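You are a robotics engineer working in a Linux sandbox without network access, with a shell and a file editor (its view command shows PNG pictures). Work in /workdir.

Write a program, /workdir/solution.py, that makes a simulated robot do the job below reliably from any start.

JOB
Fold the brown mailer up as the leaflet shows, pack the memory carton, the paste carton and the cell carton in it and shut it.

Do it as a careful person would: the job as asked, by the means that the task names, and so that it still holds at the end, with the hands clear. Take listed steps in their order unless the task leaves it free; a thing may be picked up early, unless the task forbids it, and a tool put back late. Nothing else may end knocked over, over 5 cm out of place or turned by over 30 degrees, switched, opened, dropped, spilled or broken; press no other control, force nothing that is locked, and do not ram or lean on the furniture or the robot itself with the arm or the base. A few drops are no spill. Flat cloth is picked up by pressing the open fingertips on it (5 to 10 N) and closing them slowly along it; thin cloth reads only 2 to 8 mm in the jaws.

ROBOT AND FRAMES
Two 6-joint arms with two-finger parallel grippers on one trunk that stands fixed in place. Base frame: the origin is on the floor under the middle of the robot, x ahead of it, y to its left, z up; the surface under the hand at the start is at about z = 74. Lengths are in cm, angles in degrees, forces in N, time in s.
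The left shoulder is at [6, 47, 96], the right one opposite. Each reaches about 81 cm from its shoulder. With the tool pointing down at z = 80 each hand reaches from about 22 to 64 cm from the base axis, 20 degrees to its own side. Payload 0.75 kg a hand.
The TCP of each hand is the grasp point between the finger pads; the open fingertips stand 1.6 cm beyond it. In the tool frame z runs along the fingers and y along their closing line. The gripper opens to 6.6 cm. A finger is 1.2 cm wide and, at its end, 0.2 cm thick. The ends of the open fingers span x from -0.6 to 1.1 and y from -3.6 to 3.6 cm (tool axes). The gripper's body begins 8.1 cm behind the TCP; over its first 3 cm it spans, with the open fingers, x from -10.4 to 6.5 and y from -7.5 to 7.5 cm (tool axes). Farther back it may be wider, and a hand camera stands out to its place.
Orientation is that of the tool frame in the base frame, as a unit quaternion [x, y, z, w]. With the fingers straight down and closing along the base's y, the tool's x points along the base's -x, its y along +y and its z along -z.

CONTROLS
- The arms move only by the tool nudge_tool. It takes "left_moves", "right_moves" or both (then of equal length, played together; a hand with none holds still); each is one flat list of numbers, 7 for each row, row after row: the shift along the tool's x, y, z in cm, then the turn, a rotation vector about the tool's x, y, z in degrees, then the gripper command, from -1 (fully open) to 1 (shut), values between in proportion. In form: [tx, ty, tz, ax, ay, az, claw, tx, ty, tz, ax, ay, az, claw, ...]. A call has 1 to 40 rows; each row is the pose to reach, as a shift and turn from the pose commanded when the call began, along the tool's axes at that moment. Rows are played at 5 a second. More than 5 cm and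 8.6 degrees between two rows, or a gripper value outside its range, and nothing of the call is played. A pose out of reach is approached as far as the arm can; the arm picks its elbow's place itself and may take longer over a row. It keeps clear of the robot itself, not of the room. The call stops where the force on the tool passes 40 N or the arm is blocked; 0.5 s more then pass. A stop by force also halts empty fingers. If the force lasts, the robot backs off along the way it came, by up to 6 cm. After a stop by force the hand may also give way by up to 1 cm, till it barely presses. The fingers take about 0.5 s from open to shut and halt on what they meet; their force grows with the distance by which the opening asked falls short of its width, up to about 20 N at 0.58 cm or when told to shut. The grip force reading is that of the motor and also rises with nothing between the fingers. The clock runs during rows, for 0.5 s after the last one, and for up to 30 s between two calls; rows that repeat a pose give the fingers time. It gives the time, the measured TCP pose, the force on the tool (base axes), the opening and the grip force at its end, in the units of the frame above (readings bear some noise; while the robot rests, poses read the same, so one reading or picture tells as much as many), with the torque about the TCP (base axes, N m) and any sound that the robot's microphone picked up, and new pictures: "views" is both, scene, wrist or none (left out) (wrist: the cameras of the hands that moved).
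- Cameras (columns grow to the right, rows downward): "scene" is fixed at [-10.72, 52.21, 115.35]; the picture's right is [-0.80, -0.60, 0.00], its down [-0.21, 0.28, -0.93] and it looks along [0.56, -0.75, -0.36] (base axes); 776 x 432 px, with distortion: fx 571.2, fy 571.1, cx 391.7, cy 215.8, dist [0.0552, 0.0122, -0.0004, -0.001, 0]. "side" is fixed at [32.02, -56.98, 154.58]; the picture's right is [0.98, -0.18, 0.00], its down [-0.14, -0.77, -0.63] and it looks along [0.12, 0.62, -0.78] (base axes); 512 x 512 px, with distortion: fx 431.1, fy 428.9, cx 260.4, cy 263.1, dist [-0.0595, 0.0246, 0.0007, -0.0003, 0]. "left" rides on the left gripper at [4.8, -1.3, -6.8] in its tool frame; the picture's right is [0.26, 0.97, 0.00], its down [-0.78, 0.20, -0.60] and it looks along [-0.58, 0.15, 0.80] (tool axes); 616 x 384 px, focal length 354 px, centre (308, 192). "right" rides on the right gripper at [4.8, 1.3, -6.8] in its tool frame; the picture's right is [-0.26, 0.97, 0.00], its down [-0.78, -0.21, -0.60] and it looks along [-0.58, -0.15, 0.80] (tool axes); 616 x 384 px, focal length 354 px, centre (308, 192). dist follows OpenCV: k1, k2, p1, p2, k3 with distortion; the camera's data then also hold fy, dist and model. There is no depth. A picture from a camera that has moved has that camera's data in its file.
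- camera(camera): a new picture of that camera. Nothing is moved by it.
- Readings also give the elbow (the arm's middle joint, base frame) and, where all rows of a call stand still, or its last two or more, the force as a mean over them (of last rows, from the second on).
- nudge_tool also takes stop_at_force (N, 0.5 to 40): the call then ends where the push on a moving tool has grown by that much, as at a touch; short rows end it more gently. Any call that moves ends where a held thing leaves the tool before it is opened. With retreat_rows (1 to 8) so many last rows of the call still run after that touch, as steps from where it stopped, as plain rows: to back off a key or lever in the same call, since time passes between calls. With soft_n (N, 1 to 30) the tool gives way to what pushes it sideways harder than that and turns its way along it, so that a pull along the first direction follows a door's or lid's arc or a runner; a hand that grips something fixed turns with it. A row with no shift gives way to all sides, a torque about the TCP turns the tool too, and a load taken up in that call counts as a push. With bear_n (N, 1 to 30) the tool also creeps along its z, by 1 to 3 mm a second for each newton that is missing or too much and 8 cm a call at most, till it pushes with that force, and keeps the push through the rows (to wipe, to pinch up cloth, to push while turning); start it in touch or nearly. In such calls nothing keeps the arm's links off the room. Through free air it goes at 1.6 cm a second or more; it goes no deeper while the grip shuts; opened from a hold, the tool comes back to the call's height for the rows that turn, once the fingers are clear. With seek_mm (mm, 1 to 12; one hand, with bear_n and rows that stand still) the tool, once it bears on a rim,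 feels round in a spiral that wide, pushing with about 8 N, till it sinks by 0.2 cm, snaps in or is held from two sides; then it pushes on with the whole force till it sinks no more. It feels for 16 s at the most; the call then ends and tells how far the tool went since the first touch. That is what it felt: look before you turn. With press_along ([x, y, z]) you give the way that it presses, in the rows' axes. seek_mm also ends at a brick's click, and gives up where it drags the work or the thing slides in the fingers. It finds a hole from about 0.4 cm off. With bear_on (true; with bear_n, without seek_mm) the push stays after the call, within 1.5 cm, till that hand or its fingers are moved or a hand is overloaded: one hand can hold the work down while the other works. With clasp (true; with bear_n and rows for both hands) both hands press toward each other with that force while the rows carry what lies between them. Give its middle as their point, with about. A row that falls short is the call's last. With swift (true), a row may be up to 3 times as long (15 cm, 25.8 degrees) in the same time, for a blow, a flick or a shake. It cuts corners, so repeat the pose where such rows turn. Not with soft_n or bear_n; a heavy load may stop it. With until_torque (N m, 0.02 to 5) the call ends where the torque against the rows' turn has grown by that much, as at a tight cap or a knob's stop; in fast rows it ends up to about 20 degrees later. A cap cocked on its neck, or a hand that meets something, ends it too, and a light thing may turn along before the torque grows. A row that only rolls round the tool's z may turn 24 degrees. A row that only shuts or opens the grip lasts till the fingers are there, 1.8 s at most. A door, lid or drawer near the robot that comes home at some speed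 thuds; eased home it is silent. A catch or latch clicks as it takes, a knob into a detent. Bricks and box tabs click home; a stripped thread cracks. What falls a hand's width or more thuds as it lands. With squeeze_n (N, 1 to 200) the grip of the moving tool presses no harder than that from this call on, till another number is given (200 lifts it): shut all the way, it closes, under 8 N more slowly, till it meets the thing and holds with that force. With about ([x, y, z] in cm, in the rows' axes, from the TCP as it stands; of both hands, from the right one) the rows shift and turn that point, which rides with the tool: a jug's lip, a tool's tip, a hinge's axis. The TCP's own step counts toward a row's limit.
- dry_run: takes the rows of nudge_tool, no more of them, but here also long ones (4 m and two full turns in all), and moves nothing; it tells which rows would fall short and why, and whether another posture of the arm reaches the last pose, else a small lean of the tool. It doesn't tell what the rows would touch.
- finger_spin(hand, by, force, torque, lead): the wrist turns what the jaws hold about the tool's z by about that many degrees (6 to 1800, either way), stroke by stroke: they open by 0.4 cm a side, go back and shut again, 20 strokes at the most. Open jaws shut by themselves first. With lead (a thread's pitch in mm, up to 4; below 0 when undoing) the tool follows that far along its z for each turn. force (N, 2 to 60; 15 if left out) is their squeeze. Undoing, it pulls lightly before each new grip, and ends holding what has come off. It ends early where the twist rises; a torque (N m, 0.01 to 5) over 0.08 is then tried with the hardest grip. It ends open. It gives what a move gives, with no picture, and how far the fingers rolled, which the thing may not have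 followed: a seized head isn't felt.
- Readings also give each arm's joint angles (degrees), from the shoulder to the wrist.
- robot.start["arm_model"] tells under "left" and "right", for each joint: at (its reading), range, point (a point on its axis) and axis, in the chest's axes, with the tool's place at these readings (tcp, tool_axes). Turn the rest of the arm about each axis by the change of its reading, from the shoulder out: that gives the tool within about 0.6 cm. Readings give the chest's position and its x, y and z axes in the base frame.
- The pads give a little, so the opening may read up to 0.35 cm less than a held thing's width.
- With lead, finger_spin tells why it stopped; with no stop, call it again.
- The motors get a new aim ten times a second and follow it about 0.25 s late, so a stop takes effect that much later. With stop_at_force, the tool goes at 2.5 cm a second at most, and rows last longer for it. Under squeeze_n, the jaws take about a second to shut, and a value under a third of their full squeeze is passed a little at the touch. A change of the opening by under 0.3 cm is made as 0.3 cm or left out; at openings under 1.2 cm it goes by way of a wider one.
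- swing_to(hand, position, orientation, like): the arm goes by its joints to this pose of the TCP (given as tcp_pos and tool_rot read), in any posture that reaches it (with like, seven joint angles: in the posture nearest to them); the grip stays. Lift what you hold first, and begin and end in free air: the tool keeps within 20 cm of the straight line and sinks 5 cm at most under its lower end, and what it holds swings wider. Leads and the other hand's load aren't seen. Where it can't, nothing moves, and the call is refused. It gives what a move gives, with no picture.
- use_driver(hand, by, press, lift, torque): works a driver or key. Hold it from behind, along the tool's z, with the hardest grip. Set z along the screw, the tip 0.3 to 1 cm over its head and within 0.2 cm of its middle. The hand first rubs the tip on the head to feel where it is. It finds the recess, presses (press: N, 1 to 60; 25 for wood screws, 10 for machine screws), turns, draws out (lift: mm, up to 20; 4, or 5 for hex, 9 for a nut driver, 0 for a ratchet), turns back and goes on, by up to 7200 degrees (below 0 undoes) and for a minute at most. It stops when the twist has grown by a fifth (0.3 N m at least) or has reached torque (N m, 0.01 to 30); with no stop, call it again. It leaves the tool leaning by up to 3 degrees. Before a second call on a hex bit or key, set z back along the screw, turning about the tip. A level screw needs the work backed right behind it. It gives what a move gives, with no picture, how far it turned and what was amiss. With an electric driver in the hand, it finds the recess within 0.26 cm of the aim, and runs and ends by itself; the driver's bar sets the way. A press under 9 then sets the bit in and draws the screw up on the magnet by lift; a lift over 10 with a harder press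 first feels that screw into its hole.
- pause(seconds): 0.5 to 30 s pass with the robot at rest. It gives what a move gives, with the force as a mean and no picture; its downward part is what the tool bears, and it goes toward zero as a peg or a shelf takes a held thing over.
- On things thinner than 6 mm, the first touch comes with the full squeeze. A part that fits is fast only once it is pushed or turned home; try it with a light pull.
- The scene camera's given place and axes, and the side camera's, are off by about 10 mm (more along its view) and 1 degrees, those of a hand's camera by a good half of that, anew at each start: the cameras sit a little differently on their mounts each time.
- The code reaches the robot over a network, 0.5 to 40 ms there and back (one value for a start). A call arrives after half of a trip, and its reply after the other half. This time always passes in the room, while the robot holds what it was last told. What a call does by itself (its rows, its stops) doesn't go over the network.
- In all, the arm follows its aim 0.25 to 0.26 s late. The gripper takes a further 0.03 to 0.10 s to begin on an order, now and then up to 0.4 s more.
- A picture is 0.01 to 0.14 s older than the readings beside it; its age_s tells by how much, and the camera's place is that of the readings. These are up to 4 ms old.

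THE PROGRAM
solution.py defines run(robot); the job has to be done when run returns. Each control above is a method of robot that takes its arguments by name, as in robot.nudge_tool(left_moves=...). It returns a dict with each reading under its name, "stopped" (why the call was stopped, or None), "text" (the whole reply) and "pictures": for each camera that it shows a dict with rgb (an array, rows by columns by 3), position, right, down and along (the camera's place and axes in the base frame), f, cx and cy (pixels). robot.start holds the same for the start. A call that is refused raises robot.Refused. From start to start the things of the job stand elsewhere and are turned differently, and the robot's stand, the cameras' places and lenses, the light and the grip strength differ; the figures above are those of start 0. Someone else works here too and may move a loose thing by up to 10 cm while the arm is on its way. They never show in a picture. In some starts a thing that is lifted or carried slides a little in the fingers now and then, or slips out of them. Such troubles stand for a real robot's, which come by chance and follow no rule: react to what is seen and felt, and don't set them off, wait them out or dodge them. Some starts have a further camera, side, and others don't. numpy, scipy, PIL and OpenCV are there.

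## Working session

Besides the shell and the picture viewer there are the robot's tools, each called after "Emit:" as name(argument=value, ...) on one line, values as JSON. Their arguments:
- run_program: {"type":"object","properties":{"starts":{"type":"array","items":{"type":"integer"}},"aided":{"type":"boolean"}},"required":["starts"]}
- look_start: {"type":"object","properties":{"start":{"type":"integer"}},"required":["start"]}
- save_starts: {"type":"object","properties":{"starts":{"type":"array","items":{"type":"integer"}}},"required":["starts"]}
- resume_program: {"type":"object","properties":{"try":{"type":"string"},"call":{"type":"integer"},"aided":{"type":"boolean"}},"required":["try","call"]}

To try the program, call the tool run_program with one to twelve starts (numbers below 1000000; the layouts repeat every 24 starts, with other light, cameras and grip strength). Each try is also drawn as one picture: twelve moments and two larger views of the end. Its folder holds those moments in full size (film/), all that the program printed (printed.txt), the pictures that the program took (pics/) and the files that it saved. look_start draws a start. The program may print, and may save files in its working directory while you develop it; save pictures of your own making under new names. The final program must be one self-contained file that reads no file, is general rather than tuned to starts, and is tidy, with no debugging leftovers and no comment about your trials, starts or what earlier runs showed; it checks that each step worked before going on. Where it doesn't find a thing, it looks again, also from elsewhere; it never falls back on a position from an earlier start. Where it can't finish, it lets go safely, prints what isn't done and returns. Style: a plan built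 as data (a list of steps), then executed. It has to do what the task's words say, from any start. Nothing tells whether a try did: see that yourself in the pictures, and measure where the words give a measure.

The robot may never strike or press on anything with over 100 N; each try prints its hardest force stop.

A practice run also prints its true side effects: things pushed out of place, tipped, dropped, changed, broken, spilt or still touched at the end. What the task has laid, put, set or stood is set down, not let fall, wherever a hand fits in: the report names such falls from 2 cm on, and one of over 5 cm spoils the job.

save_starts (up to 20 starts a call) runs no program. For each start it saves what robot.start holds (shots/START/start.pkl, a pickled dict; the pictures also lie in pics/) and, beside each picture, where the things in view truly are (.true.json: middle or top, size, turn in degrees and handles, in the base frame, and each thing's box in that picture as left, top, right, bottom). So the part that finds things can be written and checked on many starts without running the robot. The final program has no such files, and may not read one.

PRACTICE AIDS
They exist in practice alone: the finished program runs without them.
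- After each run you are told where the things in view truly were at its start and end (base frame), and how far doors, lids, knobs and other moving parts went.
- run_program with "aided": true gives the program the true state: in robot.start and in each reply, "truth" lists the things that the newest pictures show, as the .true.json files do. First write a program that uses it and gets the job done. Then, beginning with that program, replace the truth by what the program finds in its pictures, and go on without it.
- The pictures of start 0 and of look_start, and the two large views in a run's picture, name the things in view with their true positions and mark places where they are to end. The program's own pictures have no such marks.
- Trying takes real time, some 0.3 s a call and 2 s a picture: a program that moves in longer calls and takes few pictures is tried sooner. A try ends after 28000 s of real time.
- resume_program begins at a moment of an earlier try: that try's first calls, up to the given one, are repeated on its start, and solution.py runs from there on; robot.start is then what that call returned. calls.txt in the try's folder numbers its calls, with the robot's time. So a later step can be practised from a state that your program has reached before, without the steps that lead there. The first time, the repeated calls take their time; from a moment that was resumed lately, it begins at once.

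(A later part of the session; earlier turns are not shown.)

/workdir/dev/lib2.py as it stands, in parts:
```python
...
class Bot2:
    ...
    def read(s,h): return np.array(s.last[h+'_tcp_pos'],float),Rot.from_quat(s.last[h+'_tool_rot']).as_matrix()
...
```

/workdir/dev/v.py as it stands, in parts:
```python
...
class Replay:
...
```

```bash
cd /workdir; cat src/fold.py
```

```text
# ---------------------------------------------------------------- a hand at work

class Worker:
    """One hand. Poses about the mailer are written for the left hand; the right one mirrors them."""

    def __init__(self, bench, side):
        self.bench, self.side, self.body, self.arm = bench, side, bench.body, bench.body[side]

    def pose(self, *args, **options):
        return frame_at(self.bench.mailer.place, self.side)(*args, **options)

    def move(self, *poses, **options):
        self.body.move(**options, **{self.side: list(poses)})

    def swing(self, pose, dwell=0):
        self.body.swing(dwell, **{self.side: pose})

    def choose(self, poses, *choices, **options):
        return self.body.choose(self.side, poses, *choices, **options)

    def own(self, panel):
        return f"{self.side} {panel}"

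    def approach(self, pose):
        """Goes to a pose near the mailer. Unless the other hand holds it, it may have been moved meanwhile."""
        self.swing(pose, dwell=0 if self.bench.holder else 2)
        if not self.bench.holder:
            self.bench.confirm(self.side)

    def withdraw(self, expected):
        """Stands by, and sees what has become of the creases that were worked."""
        self.bench.stand_by(self.side)
        self.bench.inspect(expected)

    def touch(self, pose, force, step=0.4):
        self.move(pose.raised(1.6))
        self.move(pose.raised(0.5), pose.pushing(force), step=step, dwell=1)

    def let_go(self):
        """Comes away from whatever the hand touches or pinches."""
        hand = self.arm.goal
        if hand.tip[2] < TABLE + STAND_BY[0][2] - 1 or hand.shut or self.arm.width < 1:
            loose = hand.opened(min(self.arm.width + 3, OPEN) if hand.shut else hand.width)
            back = 3 if hand.shut else 0
            self.move(hand.raised(0), loose, loose, loose.backed(back).raised(2),
                      loose.backed(back + 2).raised(7), squeeze=200)
        self.bench.stand_by(self.side)


def release(bench):
    if bench.holder:
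        worker, bench.holder = bench.holder[0], None
        worker.let_go()


def steer(bench, goal):
    """One stage of the blank's way to a place, with fingertips that press on it."""
    body, force = bench.body, 9
    end, ways = next_stage(bench, bench.mailer.place[:3], goal, hindrance(bench, *bench.cartons.values()))
    body.swing(2, **{side: way[0].raised(6) for side, way in ways.items()})
    bench.confirm(*ways)
    body.move(**{side: way[0].raised(1.5) for side, way in ways.items()})
    body.move(step=0.4, dwell=1, **{side: [way[0].raised(0.5), way[0].pushing(force)] for side, way in ways.items()})
    body.move(step=1, dwell=1, **{side: [
        replace(hand, push=force * (ahead / max(2 * np.linalg.norm(ahead), 0.2) - (0, 0, 1)))
        for hand, ahead in zip(way, np.gradient([hand.tip for hand in way], axis=0))] for side, way in ways.items()})
    body.move(**{side: [way[-1].pushing(force), way[-1].raised(0.7), way[-1].raised(6)] for side, way in ways.items()})
    bench.mailer.place[:3] = end
    bench.stand_by(*ways)
    bench.inspect()


# ---------------------------------------------------------------- folding
# Folded card springs back, so each crease is bent well past its place and kept there a while.

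ENDS = {"back": 1, "front": -1}
EAR_LENGTH = 4.55


class Folder(Worker):
    """The holds and strokes that make the box."""

    def hold(self, way):
        release(self.bench)
        way(self)
        self.bench.holder = self, way
        self.bench.inspect()

    def press(self, spot, angles, force):
        self.approach(self.pose((*spot, 6), aim(*angles)))
        self.touch(self.pose((*spot, 0.35), aim(*angles)), force)

    def press_floor(self):
        """Bears on the floor with the hand turned so that both walls can rise beside it."""
        def poses(camera):
            return [self.pose((-1.5, 1, z), aim(-80, 45, camera)) for z in (0.35, 6)]

        self.press((-1.5, 1), (-80, 45, *self.choose(poses, (15, 25, 0, 35, -12, 45))), 14)

    def press_side(self):
        self.press((1, 13.5), (-90, 43, 180), 18)

    def wall_grip(self, width, part=0.0, place=None):
        """Jaws round the front wall, `part` of the way from upright to how it leans."""
        frame = frame_at(self.bench.mailer.place if place is None else place, self.side)
        lean = part * 5 * cos(self.bench.folds["front wall"])
        return frame((-WALL_X - lean, 3, 4.2), aim(-90, 40, 90), width, shut=width <= CARD)

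    def pinch_wall(self, force=8):
        grip = self.wall_grip
        self.approach(grip(4, 1).raised(9))
        self.move(grip(4, 1).raised(3), grip(4, 1), grip(2.5, 0.5), grip(1.5))
        self.move(grip(CARD), dwell=3)
        self.move(grip(CARD).pushing(force), dwell=1)
        if not 0.1 < self.arm.width < 0.7:
            raise Failed("the front wall isn't between the fingers")

    def drag_box(self, goal):
        self.pinch_wall(force=0)
        start = self.bench.mailer.place[:3]
        places = np.linspace(start, start + (*(goal - start)[:2], wrap(goal[2] - start[2])), 6)
        self.move(*(self.wall_grip(CARD, place=place) for place in places), step=1, turn=4, dwell=3)
        self.bench.mailer.place[:3] = goal
        self.let_go()
        self.bench.inspect()

    def ear_frame(self, end, x, wall=None):
        """Axes on the crease of an ear: y out along the flat ear, z off its wall."""
        name, sign = f"{end} wall", SIDES[self.side]
        axes, shift = self.bench.mailer.folded({} if wall is None else {name: wall}).frames()[name]
        return Frame(shift + axes @ vec(x * ENDS[end], EAR_Y * sign, 0), axes * (1, sign, 1))

    def scoop_ear(self, end):
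        """One fingertip stands on the crease; the other takes the ear's edge and turns it up."""
        def pose(lean, angle=-3, shut=False):
            axes = rot_x(angle) @ rot_y(-lean) @ aim(90, 0, 180)
            return self.ear_frame(end, 8)((0, -0.4, CARD), axes, EAR_LENGTH + 0.4 if shut else OPEN, -1, shut=shut)

        pose = partial(pose, *self.choose(lambda lean: [pose(lean), pose(lean, 44, True)], (0, 5, 10, 15, -8)))
        self.approach(pose().raised(6))
        self.touch(pose(), 8, step=0.3)
        self.move(pose(shut=True).pushing(8), dwell=6, squeeze=5)
        self.move(pose(44, True).pushing(8), turn=7.5)
        loose = replace(pose(44), width=OPEN)
        self.move(loose.raised(1), loose.raised(1), loose.raised(6), squeeze=200)
        self.withdraw({self.own(f"{end} ear"): 17})

    def lift_wall(self, end):
        """Slips a finger under the bent ear, pinches it, and lifts its wall by it."""
        ear, wall = (self.bench.folds[name] for name in (self.own(f"{end} ear"), f"{end} wall"))
        along, top, rest = aim(-90, 40, 180)[:, 2], 65, 29

        def edge(angle):
            return vec(0, EAR_LENGTH * cos(angle), CARD / 2 + EAR_LENGTH * sin(angle))

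        def under(x, pitch, angle=ear, out=0.0, up=0.0):
            tip = edge(angle) + along * min((edge(ear)[2] - CARD) / cos(40), 2) + (0, out, up)
            return self.ear_frame(end, x)(tip, aim(-90, 40, 180) @ rot_y(pitch * ENDS[end]), 3.3, 1)

        def grip(x, pitch, angle, width=CARD, force=0.0):
            return self.ear_frame(end, x, angle)((0, 1.22, 1.6), aim(-90, 40, 180) @ rot_y(pitch * ENDS[end]),
                                                 width, 0, (0, 0, force), width <= CARD)

        way = self.choose(lambda *way: [under(*way, out=2.2), grip(*way, wall), grip(*way, top)],
                          (8.2, 7.2), (25, 18, 10, 2))
        under, grip = partial(under, *way), partial(grip, *way)
        self.approach(under(out=2.2, up=6))
        self.move(under(out=2.2, up=1.5))
        self.move(under(out=2.2, up=0.3), under(out=1.2), under(out=-0.3),
                  *(under(angle) for angle in (25, 35) if angle > ear), grip(wall, 2), step=0.7)
        self.move(grip(wall), dwell=3)
        self.move(*(grip(angle, force=4) for angle in np.linspace(wall + 7, top, 9)), dwell=1)
        self.move(*(grip(top + (rest - top) * part, force=4 - 4 * part) for part in np.linspace(0, 1, 6)))
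        loose = grip(rest, 2.5)
        self.move(loose, loose, loose.backed(4), loose.backed(4).raised(5))
        self.withdraw({f"{end} wall": 28, self.own(f"{end} ear"): 25})

    def fork(self, angle, force=0.0, y=None, gap=0.0, low=True, width=4.0):
        """Open jaws round the side of the lid, whose back rests on one fingertip."""
        radius = 8.6 if low else np.interp(angle, (30, 88, 114), (18, 18.6, 8.6))
        y = np.interp(angle, (60, 90), (6.2 if low else 4, 6.2)) if y is None else y
        along = aim(np.interp(angle, (30, 88, 114, 143), (-70, -90, -82, -80)),
                    np.interp(angle, (88, 114, 143), (64, 58, 56)), 0)[:, 2]
        normal = vec(-sin(angle), 0, cos(angle))
        tip = vec(WALL_X + radius * cos(angle), y, CARD / 2 + radius * sin(angle)) - (CARD / 2 + gap) * normal
        return self.pose(tip, facing(along, normal), width, -1, normal * force)

    def sweep_back(self, top=143, seconds=15):
        """Leads the back wall over by the lid: far out while it is low, near its crease from upright on."""
        folds = self.bench.folds
        low = folds["back wall"] > 55
        start = folds["back wall"] + folds["lid"] * (0.3 if low else 0.65)
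        fork = partial(self.fork, low=low, width=5 if top < 100 else 4)
        self.approach(fork(start, y=17 if low else 12, gap=2).raised(4))
        self.move(fork(start, y=15 if low else 11, gap=2), fork(start, gap=2), fork(start))
        self.move(*(fork(angle, min((angle - start) / 20, np.interp(angle, (90, 114, 140), (1.5, 2.8, 4))))
                    for angle in np.linspace(start, top, 2 + int((top - start) / 7))), step=2)
        self.body.wait(seconds)
        self.move(*(fork(angle, (angle - 83) / 25, low=True) for angle in np.linspace(top, 83, 2 + (top - 83) // 9)),
                  fork(83, gap=2, low=True), fork(83, y=16, gap=2, low=True))
        self.withdraw({"back wall": 86, "lid": 0})

    def sweep_front(self, top=143, seconds=10):
        """The shut fingers push the front wall over from outside."""
        def pose(angle, force=0.0, gap=0.0):
            x, z = ((6.22 * cos(angle) + 0.45, 6.22 * sin(angle) - 1.3) if angle <= 90 else
                    (4.9 * cos(angle) + 0.45 * sin(angle), 4.9 * sin(angle) - 0.35 * cos(angle)))
            return self.pose((-WALL_X - x - gap, -5, CARD / 2 + z), aim(0, 22, 180),
                             push=force * vec(sin(angle), 0, cos(angle)))

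        start = self.bench.folds["front wall"]
        self.approach(pose(start, gap=1).raised(7))
        self.move(pose(start, gap=1))
        self.move(*(pose(angle, min(4, (angle - start) / 9)) for angle in np.linspace(start, top, 12)))
        self.body.wait(seconds)
        self.move(*(pose(angle, (angle - 85) / 17) for angle in np.linspace(top, 85, 5)[1:]),
                  pose(78, gap=1), pose(78, gap=1).raised(9))
        self.withdraw({"front wall": 84})

    def fold_ear(self, end):
        """The shut fingers lead an ear in about its crease. The back wall gives way meanwhile."""
        sign, top = ENDS[end], 162 if end == "back" else 138
        hinge = 5.3 + 3.2 * cos(self.bench.folds[f"{end} wall"])

        def pose(angle, force=0.0, gap=0.55, radius=None):
            radius = radius or np.interp(angle, (30, 100), (3.6, 3))
            x = np.interp(angle, (60, 130), (hinge, 6.4)) if end == "back" else hinge
            azimuth = np.interp(angle, (30, 110), (-90, -72)) if end == "back" else -90
            tip = sign * (x - radius * sin(angle) + gap * cos(angle)), EAR_Y + radius * cos(angle) + 0.3 * sin(angle), 3.2
            return self.pose(tip, aim(azimuth, 58, azimuth - 90), push=-force * vec(sign * cos(angle), sin(angle), 0))

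        self.approach(pose(0, gap=2, radius=7).raised(4))
        self.move(pose(0, gap=1.8, radius=6.5), pose(0, gap=1.5))
        self.move(*(pose(angle, 2) for angle in (0, 20, 40, 60, *np.linspace(75, top, 6))), step=1.2)
        self.body.wait(8)
        self.move(*map(pose, (135, 120, 105, 85, 65)), pose(65).backed(6), pose(65).backed(7).raised(6), step=1.2)
        self.withdraw({self.own(f"{end} ear"): 86, f"{end} wall": 68 if end == "back" else 87})

    def lift_side(self):
        """A finger pad takes the flat side's outer edge and lifts it by friction."""
        def pose(y, z, inward=0.0, down=0.0):
            return self.pose((-2.5, y, z), aim(-90, 20, 180), 3, 1, (0, -inward, -down))

        def arc(angle, force=0.0, out=0.0):
            radius = np.interp(angle, (0, 3, 6, 10, 15, 22, 30, 60), (12.98, 12.96, 12.9, 12.75, 12.5, 12.2, 12, 11.8))
            return pose(SIDE_Y + radius * cos(angle) + out, 0.1 + radius * sin(angle),
                        force * cos(angle), force * sin(angle) / 2)

        self.approach(pose(EDGE_Y + 1.2, 6))
        self.touch(pose(EDGE_Y + 1.2, 0.1), 2)
        self.move(pose(EDGE_Y + 1, 0.1, 1.5, 2), pose(EDGE_Y, 0.1, 1.5, 2), pose(EDGE_Y, 0.1, 4, 2), step=0.3, dwell=1)
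        self.move(*(arc(angle, 4) for angle in (1, 3, 6, 10, 15, 22, 30, 41, 52, 63, 74)), dwell=5)
        self.move(arc(59, out=1.2), arc(44, out=2.5), arc(29, out=3.7), arc(29, out=3.7).raised(4))
        self.withdraw({self.own("outer wall"): 32})

    def roll_pose(self, outer, top, inner, force=2.5, gap=0.0):
        """One fingertip on the inner wall's back; the other comes to lie outside the outer wall."""
        angle = outer + top + inner
        along = np.interp(angle, (55, 140, 200, 235), (3.2, 3.2, 4, 4.2))
        y, z, _ = (vec(SIDE_Y, CARD / 2, 0) + (TOP_Y - SIDE_Y) * heading(outer) + (INNER_Y - TOP_Y) * heading(outer + top)
                   + along * heading(angle) + (CARD / 2 + 0.26 * max(sin(angle), 0) + gap) * heading(angle - 90))
        axes = rot_y(np.interp(angle, (55, 150), (0, -21))) @ aim(-90, np.interp(angle, (55, 120, 200, 250), (45, 32, 14, 0)), 180)
        return self.pose((-0.7, y, max(z, CARD)), axes, np.interp(angle, (125, 170, 195, 225), (0, 6, 6, 4.4)), -1,
                         force * vec(0, -sin(angle), cos(angle)))

    def roll_side(self):
        """Rolls the side wall up and over the ears, pinches it flat and slides its tab home."""
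        def pinch(y, z, tilt, width, force, shut=True):
            return self.pose((-0.7, y, z), rot_y(-21) @ aim(-90, tilt, 180), width, -1, (0, force, 0), shut)

        creases, roll = [self.own(name) for name in ("outer wall", "wall top", "inner wall")], self.roll_pose
        start, clicks = vec(*(self.bench.folds[name] for name in creases)), self.body.clicks
        self.approach(roll(*start, gap=5).raised(8))
        self.move(roll(*start, gap=3.5).raised(2), roll(*start, 0, 1.5))
        self.move(*(roll(*start + vec(91 - start[0], 8, 8) * part, 1.5 * part) for part in np.linspace(0, 1, 5)), step=1.5)
        self.move(*(roll(91, top, 12) for top in (45, 60, 75, 85)), step=1.5)
        self.move(*(roll(91, 90, inner) for inner in (20, 32, 45)), step=1)
        self.move(pinch(5.4, 2.7, 0, 4, 2, False), pinch(6.3, 2.1, -6, 2.9, 3, False), step=1)
        self.move(pinch(6.6, 2.1, -6, 2.4, 3), dwell=3)
        self.move(pinch(7.6, 2.6, 0, 1.4, 5), pinch(8, 3, 5, 1, 5), turn=3, dwell=3)
        self.move(pinch(8, 2.6, 0, 1, 0), dwell=1)
        self.move(pinch(8, 2.6, 0, 1, 0), dwell=3, squeeze=7)
        self.move(pinch(8, 1.4, 0, 1, 0).pushing(16), step=0.3, dwell=3)
        loose = self.arm.goal.opened(3)
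        self.move(loose, loose, loose.backed(7), loose.backed(7).raised(4), squeeze=200)
        if self.body.clicks > clicks:
            self.bench.locked.add(self.side)
        self.withdraw(dict(zip(creases, (90, 88, 92))))

    def seat_side(self):
        """Presses on the rolled wall's top till its tab clicks into the slot."""
        top, clicks = self.pose((0, 8.5, 6.7), rot_y(-21) @ aim(-90, 0, 180)), self.body.clicks
        self.approach(top.raised(6))
        self.touch(top, 10)
        self.move(top.pushing(14), dwell=3)
        self.move(top.raised(1), top.raised(6))
        self.withdraw({})
        if self.body.clicks > clicks or self.bench.folds[self.own("outer wall")] > 84:
            self.bench.locked.add(self.side)

    def fold_wing(self):
        def pose(angle, force=0.0, gap=0.55, radius=4.3):
            azimuth = np.interp(angle, (20, 110), (-90, -70))
            tip = WALL_X - radius * sin(angle) + gap * cos(angle), WING_Y + radius * cos(angle) + 0.4 * sin(angle), 11.6
            return self.pose(tip, aim(azimuth, 75, azimuth - 90), push=-force * heading(angle))

        self.approach(pose(0, gap=2, radius=9))
        self.move(pose(0, gap=2))
        self.move(*(pose(angle, 2.7) for angle in np.linspace(0, 165, 13)), step=1.3)
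        self.body.wait(8)
        self.move(*map(pose, (150, 130, 110, 90, 75)), pose(75).backed(5), step=1.5)
        self.withdraw({self.own("wing"): 100})

    def fold_tuck(self):
        """Pinches the tuck from above and turns it forward."""
        def pose(lid, tuck, force=0.0, width=CARD, along=2.0):
            axes = aim(0, lid + tuck + min(force, tuck), 90)
            return self.pose(on_tuck(lid, tuck, along), axes, width, shut=width <= CARD).pushing(force)

        lid, tuck, top = self.bench.folds["lid"], self.bench.folds["tuck"], 96
        self.approach(self.pose(on_tuck(lid, tuck, 7.3), aim(-35, 15, 90), 5))
        self.move(pose(lid, tuck, width=4))
        self.move(pose(lid, tuck), dwell=3)
        self.move(*(pose(*angles, 6) for angles in np.linspace((lid, tuck), (-3, top), 14)))
        self.body.wait(10)
        self.move(pose(-2, 90, 4), pose(-1, 75, 2), pose(0, 60))
        loose = pose(0, 60, width=4)
        self.move(loose, loose, loose.backed(7))
        self.withdraw({"tuck": 55, "lid": 0})

    def shut_lid(self):
        """Open jaws straddle the corner of lid and tuck, bend the tuck in and lead it
        behind the front wall; then the fingertip that rests on the lid presses it shut."""
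        def corner(lid, tuck, gap, force):
            tilt, spot = max(0, lid - 25), on_tuck(lid, tuck, 3.8, CARD / 2)
            depth = CARD / 2 - (spot - on_tuck(lid, tuck, 0)) @ vec(cos(lid), 0, sin(lid))
            return self.pose(spot, aim(0, tilt, 90), depth / cos(lid - tilt) + gap, -1).pushing(force)

        def on_lid(lid, tilt, width, force):
            return self.pose(on_tuck(lid, 0, 6.5 - LID_LENGTH, CARD / 2), aim(0, tilt, 90), width, 1,
                             -force * vec(cos(lid), 0, sin(lid)))

        tucks = np.linspace(self.bench.folds["tuck"] + 5, 118, 5)
        self.approach(corner(0, tucks[0], 0.6, 0).raised(6))
        self.move(corner(0, tucks[0], 0.6, 0).raised(1),
                  *(corner(0, tuck, 0.6, force) for tuck, force in zip(tucks, (0, 3, 4, 5, 6))),
                  *(corner(lid, 120, 0.4, 6) for lid in (8, 16, 25)), step=1.2)
        self.move(corner(25, 122, -0.2, 4), squeeze=11, dwell=3)
        self.move(*(corner(lid, 122, -0.2, 4) for lid in (35, 45, 52, 59, 64)), step=1.5)
        self.move(on_lid(75, 25, 4.5, 4), on_lid(76, 8, OPEN, 5), on_lid(80, 8, OPEN, 7), on_lid(90, 8, OPEN, 12),
                  step=1.2, squeeze=200, dwell=5)
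        self.body.wait(5)
        self.move(*(on_lid(90, 8, OPEN, 0).raised(height) for height in (0, 1, 6)))
        self.withdraw({"lid": 91, "tuck": 89})


def on_tuck(lid, tuck, along, off=0.0):
    """A point `along` the tuck from its crease and `off` its back, with the back wall upright."""
    def way(angle):
        return vec(-sin(angle), 0, cos(angle))

    return (vec(WALL_X, 0, CARD / 2 + WALL_HEIGHT) + LID_LENGTH * way(lid)
            + along * way(lid + tuck) + off * way(lid + tuck - 90))
```

```bash
cd /workdir; cat src/pack.py src/plan.py
```

```text
# ---------------------------------------------------------------- moving the cartons

# Where each carton lies in the box: y, and by how much the hand leans off the side wall.
SLOTS = {"memory": (-4.1, -12), "paste": (0.3, 0), "cell": (4.4, 12)}
LEANS = (15, 8, 0, -10, 25, -20, 35, -30, 45, -40)
PACKING_LEANS = (15, 12, 18)
CARRY_HEIGHT, RIM_HEIGHT = 3.2, 7.6

# Ways round the standing lid, in the mailer's frame.
DETOURS = [[(x, y * sign) for x, y in spots] for spots in ([(5, 25)], [(-9, 18)], [(7, 27), (-7, 24)], [(-7, 24), (7, 27)])
           for sign in SIDES.values()]


def grip(carton, lean, flip, spare=0.0):
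    """Jaws across the carton's width, leaning along its length; open by `spare`, or shut."""
    tip = carton.point(0.6 * cos(flip) * sin(lean) / cos(lean), 0, 0.35)
    return Hand(tip, carton.axes @ aim(flip, lean, flip), min(carton.size[1] + spare, OPEN), shut=not spare)


class Packer(Worker):
    """The moves of a hand with a carton."""

    def room(self, name, load=0.0):
        """Rates poses by their distance from the mailer and the other cartons."""
        things = [self.bench.mailer] + [carton for carton in self.bench.cartons.values() if carton.name != name]
        points = np.vstack([thing.gather("rim")[::2] for thing in things] + [self.bench.mailer.gather("spread")])
        points = points[points[:, 2] > TABLE + 0.6]
        return lambda hands: clearance(hands, points, load) - 0.2

    def can_grip(self, carton, lean, flip, room, margin=0.15):
        hand = grip(carton, lean, flip, 2.2)
        poses = [hand, hand.raised(RIM_HEIGHT)]
        return self.arm.ease(poses) > margin and room(poses) > margin

    def grips(self, carton, room, leans=LEANS, margin=0.15):
        return (way for way in product(leans, (0, 180)) if self.can_grip(carton, *way, room, margin))

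    def travel(self, goal, room, heights=(0, 6, 14), dwell=0):
        """Swings to a pose, round or over the mailer where that is in the way."""
        start = self.arm.goal

        def stations(height, detour, part):
            first, last = start.raised(height), goal.raised(max(start.tip[2] + height - goal.tip[2], 0) if height else 0)
            level = max(first.tip[2], last.tip[2]) - TABLE
            between = [replace(first.toward(last, part), tip=self.bench.mailer.point(*spot, level)) for spot in detour]
            return [first, *between, last, goal] if height else [*between, goal]

        def poses(*way):
            stops = [start, *stations(*way)]
            if self.arm.ease(stops[1:-1]) < 0:
                return stops
            return [hand for a, b in zip(stops, stops[1:]) for hand in self.arm.flight(a, b)]

        *stops, last = stations(*self.choose(poses, heights, [[], *DETOURS], (0.5, 0, 1), room=room))
        for stop in stops:
            self.swing(stop)
        self.swing(last, dwell)

    def come_to(self, name, hand):
        """Hovers over a pose at the carton, and makes sure that the carton is still there."""
        carton = self.bench.cartons[name]
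        before, room = carton.place.copy(), self.room(name)

        def hover(ahead, height):
            return [hand.moved(hand.axes[:, 0] * (ahead, ahead, 0)).backed(3).raised(height)]

        self.bench.step_aside(OTHER[self.side])
        self.travel(*hover(*self.choose(hover, (2.5, 0), (4, 2), room=room)), room, dwell=3)
        self.bench.look_at_carton(name, self.side)
        if not near(carton.place, before - (0, 0, 180 * round((before[2] - carton.place[2]) / 180), 0, 0, 0), 2):
            raise Failed(f"the {name} carton has been moved")

    def feel_grip(self, carton):
        if abs(self.arm.width - carton.size[1] + 0.1) > 0.5:
            raise Failed(f"the {carton.name} carton isn't between the fingers")

    def pick(self, name, lean, flip, height):
        carton = self.bench.cartons[name]
        self.come_to(name, grip(carton, lean, flip, 2.2))
        self.move(grip(carton, lean, flip, 2.2).raised(2.5), dwell=1)
        self.move(grip(carton, lean, flip, 2.2), step=0.8, dwell=1)
        self.move(grip(carton, lean, flip), dwell=4)
        self.feel_grip(carton)
        self.body.carrying = True
        self.move(grip(carton, lean, flip).raised(height), step=1.5, dwell=1)
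        self.feel_grip(carton)

    def put_down(self, hand, spare):
        self.move(hand.raised(0.8), step=1.5)
        self.move(hand.pushing(3), step=0.4, dwell=2)
        self.body.carrying = False
        self.move(hand.opened(min(hand.width + spare, OPEN)), dwell=3)

    @contextmanager
    def carrying(self, name, lean, flip, height):
        """Picks a carton up, and puts it back if it can't be brought to its place."""
        carton = self.bench.cartons[name]
        try:
            self.pick(name, lean, flip, height)
            origin = carton.at(*carton.place)
            yield
        except Failed:
            if self.body.carrying and abs(self.arm.width - carton.size[1]) < 0.6:
                home = grip(origin, lean, flip)
                self.move(replace(self.arm.goal, shut=True).raised(max(TABLE + height - self.arm.goal.tip[2], 0)))
                self.swing(home.raised(height))
                self.put_down(home, 2.2)
                carton.place[:] = origin.place
            raise
        finally:
            self.body.carrying = False

    def leave(self, name):
        """Rises from a carton that has been let go, and sees how it lies."""
        hand = self.arm.goal
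        self.move(hand.backed(3), hand.backed(4).raised(4.5), step=1.5, dwell=2)
        self.bench.look_at_carton(name, self.side)
        self.retire(name)

    def retire(self, name):
        self.travel(stand_by_pose(self.side), self.room(name))
        self.bench.stand_by(OTHER[self.side])

    def carry(self, name, way, place):
        carton = self.bench.cartons[name]
        hand = grip(carton.at(*place), *way)
        with self.carrying(name, *way, CARRY_HEIGHT):
            self.travel(hand.raised(CARRY_HEIGHT), self.room(name, carton.size[0]), heights=(0,))
            self.feel_grip(carton)
            self.put_down(hand, 2.2)
        carton.place[:3] = place
        self.leave(name)

    def sliding_poses(self, carton, place, lean):
        out = carton.origin - shoulder(self.side)
        azimuth = np.degrees(np.arctan2(out[1], out[0]))
        return [Hand(vec(*spot, TABLE + carton.size[2]), aim(azimuth, lean, azimuth + 180))
                for spot in (carton.place[:2], place[:2])]

    def slide(self, name, lean, place):
        """Draws a carton over the table with the shut fingers pressing on its top."""
        carton = self.bench.cartons[name]
        self.come_to(name, self.sliding_poses(carton, place, lean)[0].opened(OPEN))
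        start, end = self.sliding_poses(carton, place, lean)
        self.touch(start, 6)
        self.move(*(replace(hand, push=2.5 * unit(end.tip - start.tip) - (0, 0, 6)) for hand in (start, end)), step=1, dwell=1)
        self.move(end.pushing(6), end.raised(1.5))
        carton.place[:3] = place
        self.move(end.raised(2.5).opened(OPEN))
        self.leave(name)

    def pack(self, name, way):
        """Lowers a carton into its slot, close to the back wall so that the tuck will pass."""
        bench, carton = self.bench, self.bench.cartons[name]
        y, roll = SLOTS[name]

        def lying(x, height=0.0):
            return carton.at(*bench.mailer.point(x, y, 0)[:2], bench.mailer.place[2],
                             CARD + height + carton.size[1] / 2 * abs(sin(roll)), 0, roll)

        home = min(WALL_X - CARD / 2 - carton.size[0] / 2, 1.0)
        with self.carrying(name, *way, RIM_HEIGHT):
            self.travel(grip(lying(-2, RIM_HEIGHT), way[0], 0), self.room(name, carton.size[0]), heights=(0,), dwell=3)
            self.feel_grip(carton)
            carton.place[:] = lying(-2, RIM_HEIGHT).place
            bench.look_at_load(name, self.side)
            bench.inspect(cameras=[camera for camera in bench.mounts if camera != OTHER[self.side]])
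            slid = self.arm.now().tip - grip(carton, way[0], 0).tip

            def hand(x, height=0.0):
                return grip(lying(x, height), way[0], 0).moved(slid)

            self.move(hand(home - 0.3, RIM_HEIGHT), step=1, dwell=2)
            self.move(hand(home - 0.3, 2), hand(home + 0.3, 1), step=1)
            self.feel_grip(carton)
            self.put_down(hand(home + 0.2), 0.7)
        carton.place[:] = (*lying(home).place[:3], CARD, 0, 0)
        loose = self.arm.goal
        self.move(loose.backed(3), loose.backed(9), loose.backed(10).opened(OPEN), step=1.5, dwell=2)
        bench.inspect(cameras=[camera for camera in bench.mounts if camera != OTHER[self.side]])
        bench.look_at_carton(name, self.side)
        self.retire(name)


def open_table(bench, name, margin):
    """The cells at least `margin` from the other cartons, and clear of the mailer and the table's edges."""
    others = covered(*(carton.gather("corners") for carton in bench.cartons.values() if carton.name != name))
    return ~grown(~bench.tables, 0.5) & ~grown(others, margin) & ~grown(footprint(bench.mailer), 1.5)


def find_carry(bench, packers, carton, area, suits):
    """The handiest move that brings a carton to a place in the area that suits, if there is one."""
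    room, options = packers[0].room(carton.name), []
    places = free_places(carton, area & open_table(bench, carton.name, 2.5), carton.place[2] + np.arange(-180, 180, 20))
    cost = np.linalg.norm((places - carton.place[:3]) * (1, 1, 0.04), axis=1) + 20 * ~look_up(bench.table, places)
    for packer in packers:
        for lean, flip in list(packer.grips(carton, room))[:4]:
            wrists = laid_out(-(WRIST_TO_TCP + 1.6) * sin(lean) * heading(flip)[None], places)[:, 0]
            within = np.linalg.norm(wrists - shoulder(packer.side)[:2], axis=1) < 58
            options += [(cost[k] + 0.3 * abs(lean - 15), packer, (lean, flip), places[k]) for k in np.flatnonzero(within)]
    for _, packer, way, place in sorted(options, key=lambda option: option[0]):
        moved = carton.at(*place)
        if packer.can_grip(moved, *way, room, 0.3) and suits(moved):
            return partial(packer.carry, carton.name, way, place)
    return None


def find_slide(bench, packers, carton):
    """The shortest slide that brings a carton to where a hand can grip it, if there is one."""
    room, lane = packers[0].room(carton.name), open_table(bench, carton.name, 1) | grown(footprint(carton), 1)
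    places, rim = free_places(carton, lane, carton.place[2:3]), carton.at(0, 0, 0).gather("rim")[::4]
    places = places[look_up(lane, laid_out(rim, np.linspace(carton.place[:3], places, 12))).all((0, 2))]
    places = places[np.argsort(np.hypot(*(places - carton.place[:3])[:, :2].T))][:150]
    for leans, place, packer in product((LEANS[:4], LEANS), places, packers):
        if any(packer.grips(carton.at(*place), room, leans, 0.7)):
            with suppress(Unreachable):
                lean, = packer.choose(partial(packer.sliding_poses, carton, place), (30, 40, 50, 57), room=room)
                return partial(packer.slide, carton.name, lean, place)
    return None


def find_move(bench, packers, name, area, suits=lambda carton: True):
    """A move that brings a carton to a place in the area that suits, or else nearer to a hand that can."""
    carton, room = bench.cartons[name], packers[0].room(name)
    idle = [packer for packer in packers if not any(packer.grips(carton, room))]
    if len(idle) == len(packers):
        return find_slide(bench, packers, carton)
    move = find_carry(bench, packers, carton, area, suits)
    if move or not idle:
        return move
    return find_carry(bench, packers, carton, bench.table & within_reach(idle[0].side, 68),
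                      lambda moved: any(idle[0].grips(moved, room, LEANS[:5], 0.6)))


# ---------------------------------------------------------------- the plan

@dataclass
class Step:
    """`act` is tried till `done` holds; the steps that it needs are seen to before each try."""
    what: str
    act: Callable
    done: Callable
    needs: tuple = ()
    tries: int = 3


def take_stock(bench):
    """Finds the blank and the cartons, learns the robot's errors from them and chooses where to work."""
    views = bench.survey()
    bench.find_mounts(views)
    search(bench.mailer, views, np.arange(24, 68, 2), np.arange(-48, 20, 2), np.arange(0, 360, 10))
    if not bench.calibrate(views, (6, 5, 4, 3, 2, 1.5, 1, 0.7, 0.5, 0.4)):
        raise Failed("the blank isn't in sight")
    for name in CARTONS:
        if not bench.find_carton(name, views):
            raise Failed(f"the {name} carton isn't in sight")
    bench.table, bench.tables = bare_tables(views, bench.mailer, bench.cartons.values())
    bench.flat_place, bench.box_place = work_places(bench)


def measure_up(bench):
    """Learns the robot's errors anew at the place where it will fold."""
    if not bench.calibrate(bench.survey(), (2, 1.5, 1, 0.7, 0.5, 0.4)):
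        raise Failed("the blank isn't in sight")


def make_first(moves):
    move = next(filter(None, moves), None)
    if move is None:
        raise Failed("there is no way to move the carton")
    move()


def in_box(bench, name):
    corners = (bench.cartons[name].gather("corners") - bench.mailer.origin) @ bench.mailer.axes
    return (np.abs(corners) < (WALL_X + 0.5, SIDE_Y, WALL_HEIGHT)).all()


def make_plan(bench):
    folders = {side: Folder(bench, side) for side in SIDES}
    packers = [Packer(bench, side) for side in ("right", "left")]
    left, right, packer = folders["left"], folders["right"], packers[0]

    def folded(*marks):
        """Whether any of the creases, given with an angle each, has passed it."""
        return lambda: any(bench.folds[name] > angle for name, angle in marks)

    hands_off = Step("let go of the mailer", partial(release, bench), lambda: not bench.holder)

    def in_the_way():
        area = ~grown(~work_area(bench), 0.5)
        return [name for name, carton in bench.cartons.items() if (footprint(carton) & area).any()]

    def clear_one():
        area = ~grown(work_area(bench), 0.5)
        make_first(find_move(bench, packers, name, area) for name in in_the_way())

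    def placed(goal, slack):
        """The step that keeps the mailer at the place that `goal` gives."""
        def act():
            if bench.folds["front wall"] < 60:
                steer(bench, goal())
            else:
                folders["left" if bench.mailer.place[1] > WORK[1] + 3 else "right"].drag_box(goal())

        return Step("bring the mailer to its place", act, lambda: near(bench.mailer.place, goal(), slack), (hands_off,), 9)

    at_flat_place, at_box_place = placed(lambda: bench.flat_place, 1.8), placed(lambda: bench.box_place, 1.8)

    def held(folder, way, place=at_box_place):
        return Step("hold the mailer", partial(folder.hold, way), lambda: bench.holder == (folder, way), (place,))

    def steadied(side):
        return held(folders[OTHER[side]], Folder.pinch_wall)

    ears_bent = {end: Step(f"bend up the {end} ear", partial(right.scoop_ear, end),
                           folded((f"right {end} ear", 10), (f"{end} wall", 17)), (hands_off, at_flat_place))
                 for end in ENDS}
    walls_lifted = {end: Step(f"lift the {end} wall", partial(right.lift_wall, end), folded((f"{end} wall", 17)),
                              (ears_bent[end], held(left, Folder.press_floor, at_flat_place)))
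                    for end in ENDS}

    def ear_in(side, end):
        return Step(f"fold the {side} {end} ear in", partial(folders[side].fold_ear, end),
                    folded((f"{side} {end} ear", 76), (f"{side} outer wall", 15)), (steadied(side),))

    def side_wall(side):
        folder, outer = folders[side], f"{side} outer wall"
        lifted = Step(f"lift the {side} side", folder.lift_side, folded((outer, 18)), (steadied(side),))
        upright = Step("set the back wall upright", partial(folder.sweep_back, 92, 3),
                       folded(("back wall", 82)), (steadied(side),))
        rolled = Step(f"roll the {side} side wall over", folder.roll_side,
                      lambda: bench.folds[outer] > 80 and bench.folds[f"{side} wall top"] > 50,
                      (lifted, upright, steadied(side)))
        return Step(f"lock the {side} side wall", folder.seat_side, lambda: side in bench.locked, (rolled,))

    def packing_grip(carton):
        return next(packer.grips(carton, packer.room(carton.name), PACKING_LEANS), None)

    def packed(name):
        carton = bench.cartons[name]

        def bring():
            room = packer.room(name)
            make_first([find_move(bench, packers, name, within_reach("right", 68),
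                                  lambda moved: any(packer.grips(moved, room, PACKING_LEANS, 0.5)))])

        at_hand = Step(f"bring the {name} carton to hand", bring, lambda: packing_grip(carton), (), 6)
        return Step(f"pack the {name} carton", lambda: packer.pack(name, packing_grip(carton)),
                    partial(in_box, bench, name), (hands_off, at_box_place, at_hand), 6)

    tuck_bent = Step("bend the tuck", right.fold_tuck, folded(("tuck", 40)), (hands_off, at_box_place))
    return [
        Step("find the things", partial(take_stock, bench), lambda: bench.table is not None),
        Step("move the cartons out of the way", clear_one, lambda: not in_the_way(), tries=14),
        placed(lambda: bench.flat_place, 1),
        Step("measure up", partial(measure_up, bench), lambda: len(bench.blanks) > 1),
        *ears_bent.values(),
        *walls_lifted.values(),
        Step("raise the back wall", right.sweep_back, folded(("back wall", 77)),
             (held(left, Folder.press_side, at_flat_place),)),
        at_box_place,
        Step("raise the front wall", right.sweep_front, folded(("front wall", 74)), (held(left, Folder.press_side),)),
        ear_in("left", "back"), ear_in("left", "front"), ear_in("right", "front"), ear_in("right", "back"),
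        side_wall("right"), side_wall("left"),
        *map(packed, CARTONS),
        *(Step(f"bend the {side} wing in", folders[side].fold_wing, folded((f"{side} wing", 88)), (steadied(side),))
          for side in ("right", "left")),
        tuck_bent,
        Step("shut the lid", right.shut_lid, folded(("lid", 85)), (tuck_bent, hands_off)),
    ]


def recover(bench):
    """Lets go of everything, last with the hand that holds the mailer, and looks at what there is."""
    holding, bench.holder = bench.holder and bench.holder[0].side, None
    for side in sorted(SIDES, key=lambda side: side == holding):
        with suppress(Failed):
            Worker(bench, side).let_go()
    if bench.table is not None:
        with suppress(Failed):
            bench.inspect()


def achieve(bench, step):
    """Does a step and what it needs. False if it can't be done."""
    for _ in range(step.tries):
        if step.done():
            return True
        if not all(achieve(bench, need) for need in step.needs):
            return False
        try:
            if not step.done():
                step.act()
        except Failed as trouble:
            print(f"Trouble with '{step.what}': {trouble}.")
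            recover(bench)
    return step.done()


def run(robot):
    bench = Bench(robot)
    plan = make_plan(bench)
    for index, step in enumerate(plan):
        if not achieve(bench, step):
            recover(bench)
            print("Not done:", "; ".join(later.what for later in plan[index:]))
            return
    print("The mailer is folded, packed and shut.")
```

```bash
cd /workdir; cat dev/rec.py dev/v.py dev/sim.py; cat /tmp/a.py; ls /tmp/*.pkl; nproc
```

```text
# ---- dev recorder
import pickle,time,sys,os
np.set_printoptions(precision=2,suppress=True,linewidth=200)
class Rec:
    def __init__(s,robot):
        s.robot=robot;s.Refused=robot.Refused;s.start=robot.start;s.log=[];s.T={};s.n=0;s.keep('start',{},robot.start)
    def keep(s,name,k,r):
        for t in r.get('truth',[]): s.T[t['name'].replace('brown mailer ','')]=t
        e={a:b for a,b in r.items() if a not in('pictures','arm_model')}
        e['pictures']={c:dict(p,rgb=cv2.imencode('.png',p['rgb'])[1]) for c,p in r.get('pictures',{}).items()}
        s.log.append((s.n,name,k,e,dict(s.T)));s.last=r
    def __getattr__(s,name):
        if name.startswith('__'): raise AttributeError(name)
        def call(**k):
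            r=getattr(s.robot,name)(**k);s.n+=1;s.keep(name,k,r);return r
        return call
    def save(s): pickle.dump(s.log,open('rec.pkl','wb'))
# offline vision harness
import pickle,json,glob,sys,time,os
for f in('core','model','sight','bench','layout','fold','pack','plan'):
    if os.path.exists(f'/workdir/src/{f}.py'): exec(compile(open(f'/workdir/src/{f}.py').read(),f,'exec'))
np.set_printoptions(precision=2,suppress=True,linewidth=200)
class Rb:
    def __init__(s,d): s.start=d
def shot(s):
    d=pickle.load(open(f'/workdir/shots/{s}/start.pkl','rb'));T={}
    for f in glob.glob(f'/workdir/shots/{s}/pics/*.true.json'):
        for t in json.load(open(f))['things']: T[t['name']]=t
    return d,T
class Replay:
    "gives back the recorded replies in order"
    class Refused(Exception): pass
    def __init__(s,run): s.log=pickle.load(open(glob.glob(f'/workdir/runs/{run}/rec.pkl')[0],'rb'));s.i=0;s.start=s.get(0)
    def get(s,i):
        n,name,k,e,s.T=s.log[i];return dict(e,pictures={c:dict(p,rgb=cv2.imdecode(p['rgb'],1)) for c,p in e['pictures'].items()})
    def __getattr__(s,name):
        if name.startswith('__'): raise AttributeError(name)
        def call(**k):
            s.i+=1;assert s.log[s.i][1]==name,(s.i,name,s.log[s.i][1]);return s.get(s.i)
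        return call
def true_place(T,n='brown mailer'): t=T[n];return vec(*t['centre'][:2],t['yaw']+90*(n=='brown mailer'))
def overlay(*S,scale=1):
    v=S[0].view;im=v.picture['rgb'][:,:,::-1].copy();im[v.masked]=im[v.masked]*.7+(40,0,40)
    im=cv2.resize(im,None,fx=scale,fy=scale,interpolation=cv2.INTER_CUBIC if scale>1 else cv2.INTER_AREA)
    for s in S:
        vt=s.votes()
        for p,k,o,st in zip(s.pixels,vt,s.outer,s.strength):
            if np.abs(p).max()<3000: cv2.circle(im,tuple(((p+.5)*scale).astype(int)),1 if scale<=1 else 2,(255,0,0) if np.isnan(st) else ((0,255,0) if o else (0,255,255)) if k>0 else (0,0,255),-1)
    return im
def tile(ims,n,out='/tmp/m.png'):
    H=max(i.shape[0] for i in ims);W=max(i.shape[1] for i in ims);ims=[cv2.copyMakeBorder(i,0,H-i.shape[0],0,W-i.shape[1],0) for i in ims]
    while len(ims)%n: ims.append(np.zeros_like(ims[0]))
    cv2.imwrite(out,np.vstack([np.hstack(ims[i:i+n]) for i in range(0,len(ims),n)]))
# kinematic dry run of the whole plan: python3 dev/sim.py [-v] starts...
exec(open('/workdir/dev/v.py').read())
_c=open('/workdir/dev/clear.py').read();exec(_c[:_c.index('def pdist')])
from scipy.spatial import cKDTree
import inspect as _i,io,contextlib
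D=pickle.load(open('/tmp/D.pkl','rb'));VERB='-v' in sys.argv
def where(): return '/'.join(f.function for f in _i.stack(0)[::-1] if f.filename in('fold','pack','plan') and f.function not in('achieve','move','<lambda>','act','hold','swing','press'))
def one(s):
    B,V,T=D[s];B.holder=None;B.locked=set();B.table,B.tables=bare_tables(V,B.mailer,B.cartons.values());B.flat_place,B.box_place=work_places(B)
    B.blanks=B.blanks[:1] or [B.mailer.at(*B.mailer.place[:3])];out=[];st=dict(rows=0,calls=0,looks=0);seen=set()
    def warn(*a):
        k=(where(),a[0],a[1] if isinstance(a[1],str) else 0)
        if k not in seen: seen.add(k);out.append(f'[{k[0]} '+' '.join(map(str,a))+']')
    def send(b,plan,opt):
        st['rows']+=len(plan)+2.5;st['calls']+=1;free=any(f.function=='swing' for f in _i.stack(0))
        pts=np.vstack([B.mailer.gather('rim'),B.mailer.gather('spread')]);pts=pts[pts[:,2]>74.6]
        names=np.array([n for n in B.mailer.frames()])
        for row in plan[::-2]:
            H={h:row[h][2] if h in row else b[h].goal for h in SIDES}
            if VERB:
                G={h:gparts(h,H[h]) for h in H};d=cKDTree(np.vstack(list(G['left'].values()))).query(np.vstack(list(G['right'].values())),distance_upper_bound=4)[0].min()
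                if d<2.3: warn('ARMS',round(d,1))
            for h in row:
                e=b[h].ease([H[h]])
                if e<0: warn('ease',h,round(e,2))
                if VERB and free and len(pts):
                    d=cKDTree(pts).query(np.vstack(list(G[h].values())))[0].min()
                    if d<.8: warn('near',h,round(d,1))
                if 'Packer' not in where() and not any(k in where() for k in('pack','relocate')):
                    c=clearance([H[h]],np.vstack([c.gather('rim') for n,c in B.cartons.items() if not in_box(B,n)]+[np.zeros((1,3))]))
                    if c<.7: warn('carton',h,round(c,1))
        for h,(t,a,g) in plan[-1].items(): b[h].command=b[h].read=(t,a);b[h].goal=g;b[h].width=g.width
        if 'roll_side' in where(): b.clicks+=1
    Body.send=send;Body.wait=lambda b,t:st.update(rows=st['rows']+5*t)
    Bench.view=lambda b,n:st.update(looks=st['looks']+1);Bench.track=lambda *a:None;Bench.look_at_carton=Bench.look_at_load=lambda b,n,h:b.view(h)
    Bench.calibrate=lambda b,*a:b.blanks.append(0) or True
    def logged(name):
        f=ORIG[name]
        def g(w,n,*a):
            if not VERB or 1: out.append(f"{w.side[0]}{name}:{n[0]}{a[0]}"+(f'>{a[1].round().astype(int).tolist()}' if len(a)>1 else ''))
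            return f(w,n,*a)
        setattr(Packer,name,g)
    for n in ORIG: logged(n)
    t0=time.time();B.stand_by(*SIDES);o=io.StringIO()
    with contextlib.redirect_stdout(o):
        for step in make_plan(B):
            if not achieve(B,step): out.append('FAILED '+step.what);break
    return f"{s} {B.flat_place[:2]} {st['rows']/5:.0f}s {st['calls']}c {st['looks']}p cpu{time.time()-t0:.0f} "+' '.join(out).replace(', ',',')+' '+' | '.join(dict.fromkeys(o.getvalue().splitlines()))
ORIG={n:getattr(Packer,n) for n in('carry','slide','pack')}
from multiprocessing import Pool
S=[a if a[0]=='r' else int(a) for a in sys.argv[1:] if a!='-v'] or [f'r{s}' if s in(0,3,15,21) else s for s in range(24)]
with Pool(min(len(S),os.cpu_count())) as P:
    for r in P.imap(one,S): print(r,flush=True)
exec(open('/workdir/dev/v.py').read())
d,T=shot(20)
worst=[1]
def send(b,plan,opt):
    for row in plan:
        for h in row: worst[0]=min(worst[0],b[h].ease([row[h][2]]))
    for h,(t,a,g) in plan[-1].items(): b[h].command=b[h].read=(t,a);b[h].goal=g;b[h].width=g.width
Body.send=send;Body.wait=lambda *a:0;Bench.view=Bench.track=lambda *a:None
def test(place,flat):
    B=Bench(Rb(d));B.mailer.place[:3]=place;L,R=Folder(B,'left'),Folder(B,'right');o=''
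    ops=dict(sb=lambda:R.scoop_ear('back'),sf=lambda:R.scoop_ear('front'),hf=L.press_floor,lb=lambda:R.lift_wall('back'),lf=lambda:R.lift_wall('front'),hs=L.press_side,bs=R.sweep_back) if flat else \
     dict(hs=L.press_side,fs=R.sweep_front,Lp=L.pinch_wall,Rp=R.pinch_wall,Lb=lambda:L.fold_ear('back'),Lf=lambda:L.fold_ear('front'),Rb=lambda:R.fold_ear('back'),Rf=lambda:R.fold_ear('front'),Ll=L.lift_side,Rl=R.lift_side,Lu=lambda:L.sweep_back(92,1),Ru=lambda:R.sweep_back(92,1),Lr=L.roll_side,Rr=R.roll_side,Ls=L.seat_side,Rs=R.seat_side,Lw=L.fold_wing,Rw=R.fold_wing,t=R.fold_tuck,sh=R.shut_lid)
    if not flat: B.folds.update({'back wall':86,'front wall':30})
    for n,f in ops.items():
        B.stand_by(*SIDES);worst[0]=1
        try: f()
        except Failed as e: worst[0]=-9
        if worst[0]<.25: o+=f'{n}{worst[0]:.1f} ' if worst[0]>-9 else n+'X '
    return o
for x in(33.5,35,37,40,42,44):
    print(x,' | '.join(f'{y}: '+test((x,y,0),1) for y in(-16,-14,-12,-10,-8,-6)))
for th in(-8,8): print(th,test((42,-10,th),1),'|',test((36,-10,th),1),'|',test((42,-10,th),0))
for x in(38,40,42,44):
    print(x,' | '.join(f'{y}: '+test((x,y,0),0) for y in(-14,-12,-10,-8,-6)))
/tmp/D.pkl
/tmp/fits.pkl
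/tmp/log.pkl
2
```

```bash
cd /workdir; cat > /tmp/b.py <<'E'
exec(open('/workdir/dev/v.py').read())
print(glob.glob('/workdir/runs/062*'))
R=Replay('062_*_0') if glob.glob('/workdir/runs/062_*_0') else Replay(os.path.basename(glob.glob('/workdir/runs/062*')[0]))
for k,v in R.log[-1][4].items(): print(k,{a:b for a,b in v.items() if a!='name'})
E
python3 /tmp/b.py | cut -c1-420; ls runs/062*| head -20; grep -n "def st\b\|def show\|\.T\[" dev/h.py | head
```

```text
['/workdir/runs/062_start3', '/workdir/runs/062_start15', '/workdir/runs/062_start21', '/workdir/runs/062_start0']
brown mailer {'centre': [42.1, -15.7, 74.1], 'size': [17.6, 10.3, 0.3], 'yaw': 123.0, 'tilt': 0, 'foot_top_z': [74.0, 74.3]}
memory carton {'centre': [35.2, 18.8, 74.8], 'size': [8.2, 4.2, 1.6], 'yaw': -90.0, 'tilt': 0, 'foot_top_z': [74.0, 75.6]}
inside {'top': [41.7, -15.9, 74.3], 'size': [13.2, 7.6], 'yaw': 123.0}
paste carton {'centre': [58.5, 9.2, 74.9], 'size': [9.0, 2.6, 1.8], 'yaw': -135.0, 'tilt': 0, 'foot_top_z': [74.0, 75.8]}
cell carton {'centre': [46.0, 19.9, 74.8], 'size': [5.2, 3.6, 1.6], 'yaw': -157.0, 'tilt': 0, 'foot_top_z': [74.0, 75.6]}
right back ear {'centre': [29.4, -11.1, 74.2], 'handles': [[28.8, -9.4, 74.2]], 'moves': 'turns', 'axis': [0.84, 0.54, 0.0], 'pivot': [30.4, -13.1, 74.2], 'now': 0.1, 'shut_open': [90.0, 0.0]}
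right lid wing {'centre': [22.8, -16.2, 74.2], 'handles': [[20.8, -14.8, 74.2]], 'moves': 'turns', 'axis': [0.84, 0.54, 0.0], 'pivot': [24.2, -18.0, 74.2], 'now': -0.0, 'shut_open': [90.0, 0.0]}
right inner wall {'centre': [31.5, -0.1, 74.2], 'handles': [[30.3, 1.9, 74.2]], 'moves': 'turns', 'axis': [0.84, 0.54, 0.0], 'pivot': [33.2, -2.7, 74.2], 'now': -0.0, 'shut_open': [90.0, 0.0]}
right outer wall {'centre': [35.6, -5.6, 74.2], 'moves': 'turns', 'axis': [0.84, 0.54, 0.0], 'pivot': [37.3, -8.3, 74.1], 'now': 0.1, 'shut_open': [90.0, 0.0]}
right wall top {'centre': [33.4, -2.9, 74.2], 'moves': 'turns', 'axis': [0.84, 0.54, 0.0], 'pivot': [33.6, -3.2, 74.2], 'now': -0.0, 'shut_open': [90.0, 0.0]}
right front ear {'centre': [42.8, -2.5, 74.2], 'handles': [[41.6, -1.3, 74.2]], 'moves': 'turns', 'axis': [0.84, 0.54, 0.0], 'pivot': [44.2, -4.3, 74.1], 'now': 0.0, 'shut_open': [90.0, 0.0]}
back wall {'centre': [35.1, -20.2, 74.2], 'moves': 'turns', 'axis': [-0.54, 0.84, 0.0], 'pivot': [37.7, -18.5, 74.1], 'now': 0.1, 'shut_open': [90.0, 0.0]}
lid {'centre': [28.2, -24.6, 74.2], 'moves': 'turns', 'axis': [-0.54, 0.84, 0.0], 'pivot': [32.4, -21.9, 74.2], 'now': -0.1, 'shut_open': [90.0, 0.0]}
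tuck flap {'centre': [21.4, -29.1, 74.1], 'handles': [[19.7, -30.2, 74.1]], 'moves': 'turns', 'axis': [-0.54, 0.84, 0.0], 'pivot': [23.7, -27.6, 74.1], 'now': -0.0, 'shut_open': [90.0, 0.0]}
front wall {'centre': [49.0, -11.2, 74.2], 'moves': 'turns', 'axis': [0.54, -0.84, 0.0], 'pivot': [46.4, -12.9, 74.1], 'now': 0.1, 'shut_open': [90.0, 0.0]}
left back ear {'centre': [41.0, -29.1, 74.2], 'handles': [[42.3, -30.3, 74.2]], 'moves': 'turns', 'axis': [-0.84, -0.54, 0.0], 'pivot': [39.6, -27.3, 74.2], 'now': 0.0, 'shut_open': [90.0, 0.0]}
left outer wall {'centre': [48.6, -25.8, 74.1], 'moves': 'turns', 'axis': [-0.84, -0.54, 0.0], 'pivot': [46.8, -23.1, 74.1], 'now': 0.0, 'shut_open': [90.0, 0.0]}
left lid wing {'centre': [33.7, -33.0, 74.2], 'handles': [[34.1, -35.4, 74.2]], 'moves': 'turns', 'axis': [-0.84, -0.54, 0.0], 'pivot': [32.5, -31.0, 74.2], 'now': 0.0, 'shut_open': [90.0, 0.0]}
left wall top {'centre': [50.5, -28.7, 74.2], 'moves': 'turns', 'axis': [-0.84, -0.54, 0.0], 'pivot': [50.3, -28.4, 74.2], 'now': 0.0, 'shut_open': [90.0, 0.0]}
left inner wall {'centre': [52.0, -31.9, 74.2], 'handles': [[53.2, -33.8, 74.1]], 'moves': 'turns', 'axis': [-0.84, -0.54, 0.0], 'pivot': [50.3, -29.3, 74.2], 'now': -0.0, 'shut_open': [90.0, 0.0]}
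left front ear {'centre': [54.7, -20.3, 74.2], 'handles': [[55.3, -21.9, 74.2]], 'moves': 'turns', 'axis': [-0.84, -0.54, 0.0], 'pivot': [53.7, -18.3, 74.2], 'now': 0.0, 'shut_open': [90.0, 0.0]}
washing basket {'centre': [40.0, -59.0, 75.7], 'size': [23.0, 23.0, 3.5], 'yaw': -90.0, 'tilt': 0, 'foot_top_z': [74.0, 77.5]}
runs/062_start0:
calls.txt
film
film.png
pics
printed.txt
rec.pkl
solution.py

runs/062_start15:
calls.txt
film
film.png
pics
printed.txt
rec.pkl
solution.py

runs/062_start21:
calls.txt
18:        for t in r.get('truth',[]): s.T[t['name'].replace('brown mailer ','')]=t
37:        if type(s.robot).__name__=='Fake': s.T['brown mailer'].update(centre=[x,y,74.15],yaw=th-90)
43:        m=s.T['brown mailer'];return vec(*m['centre'][:2],74.),m['yaw']+90
45:        m=s.T['brown mailer'];o,th=s.pose();M=rot_z(th)
```

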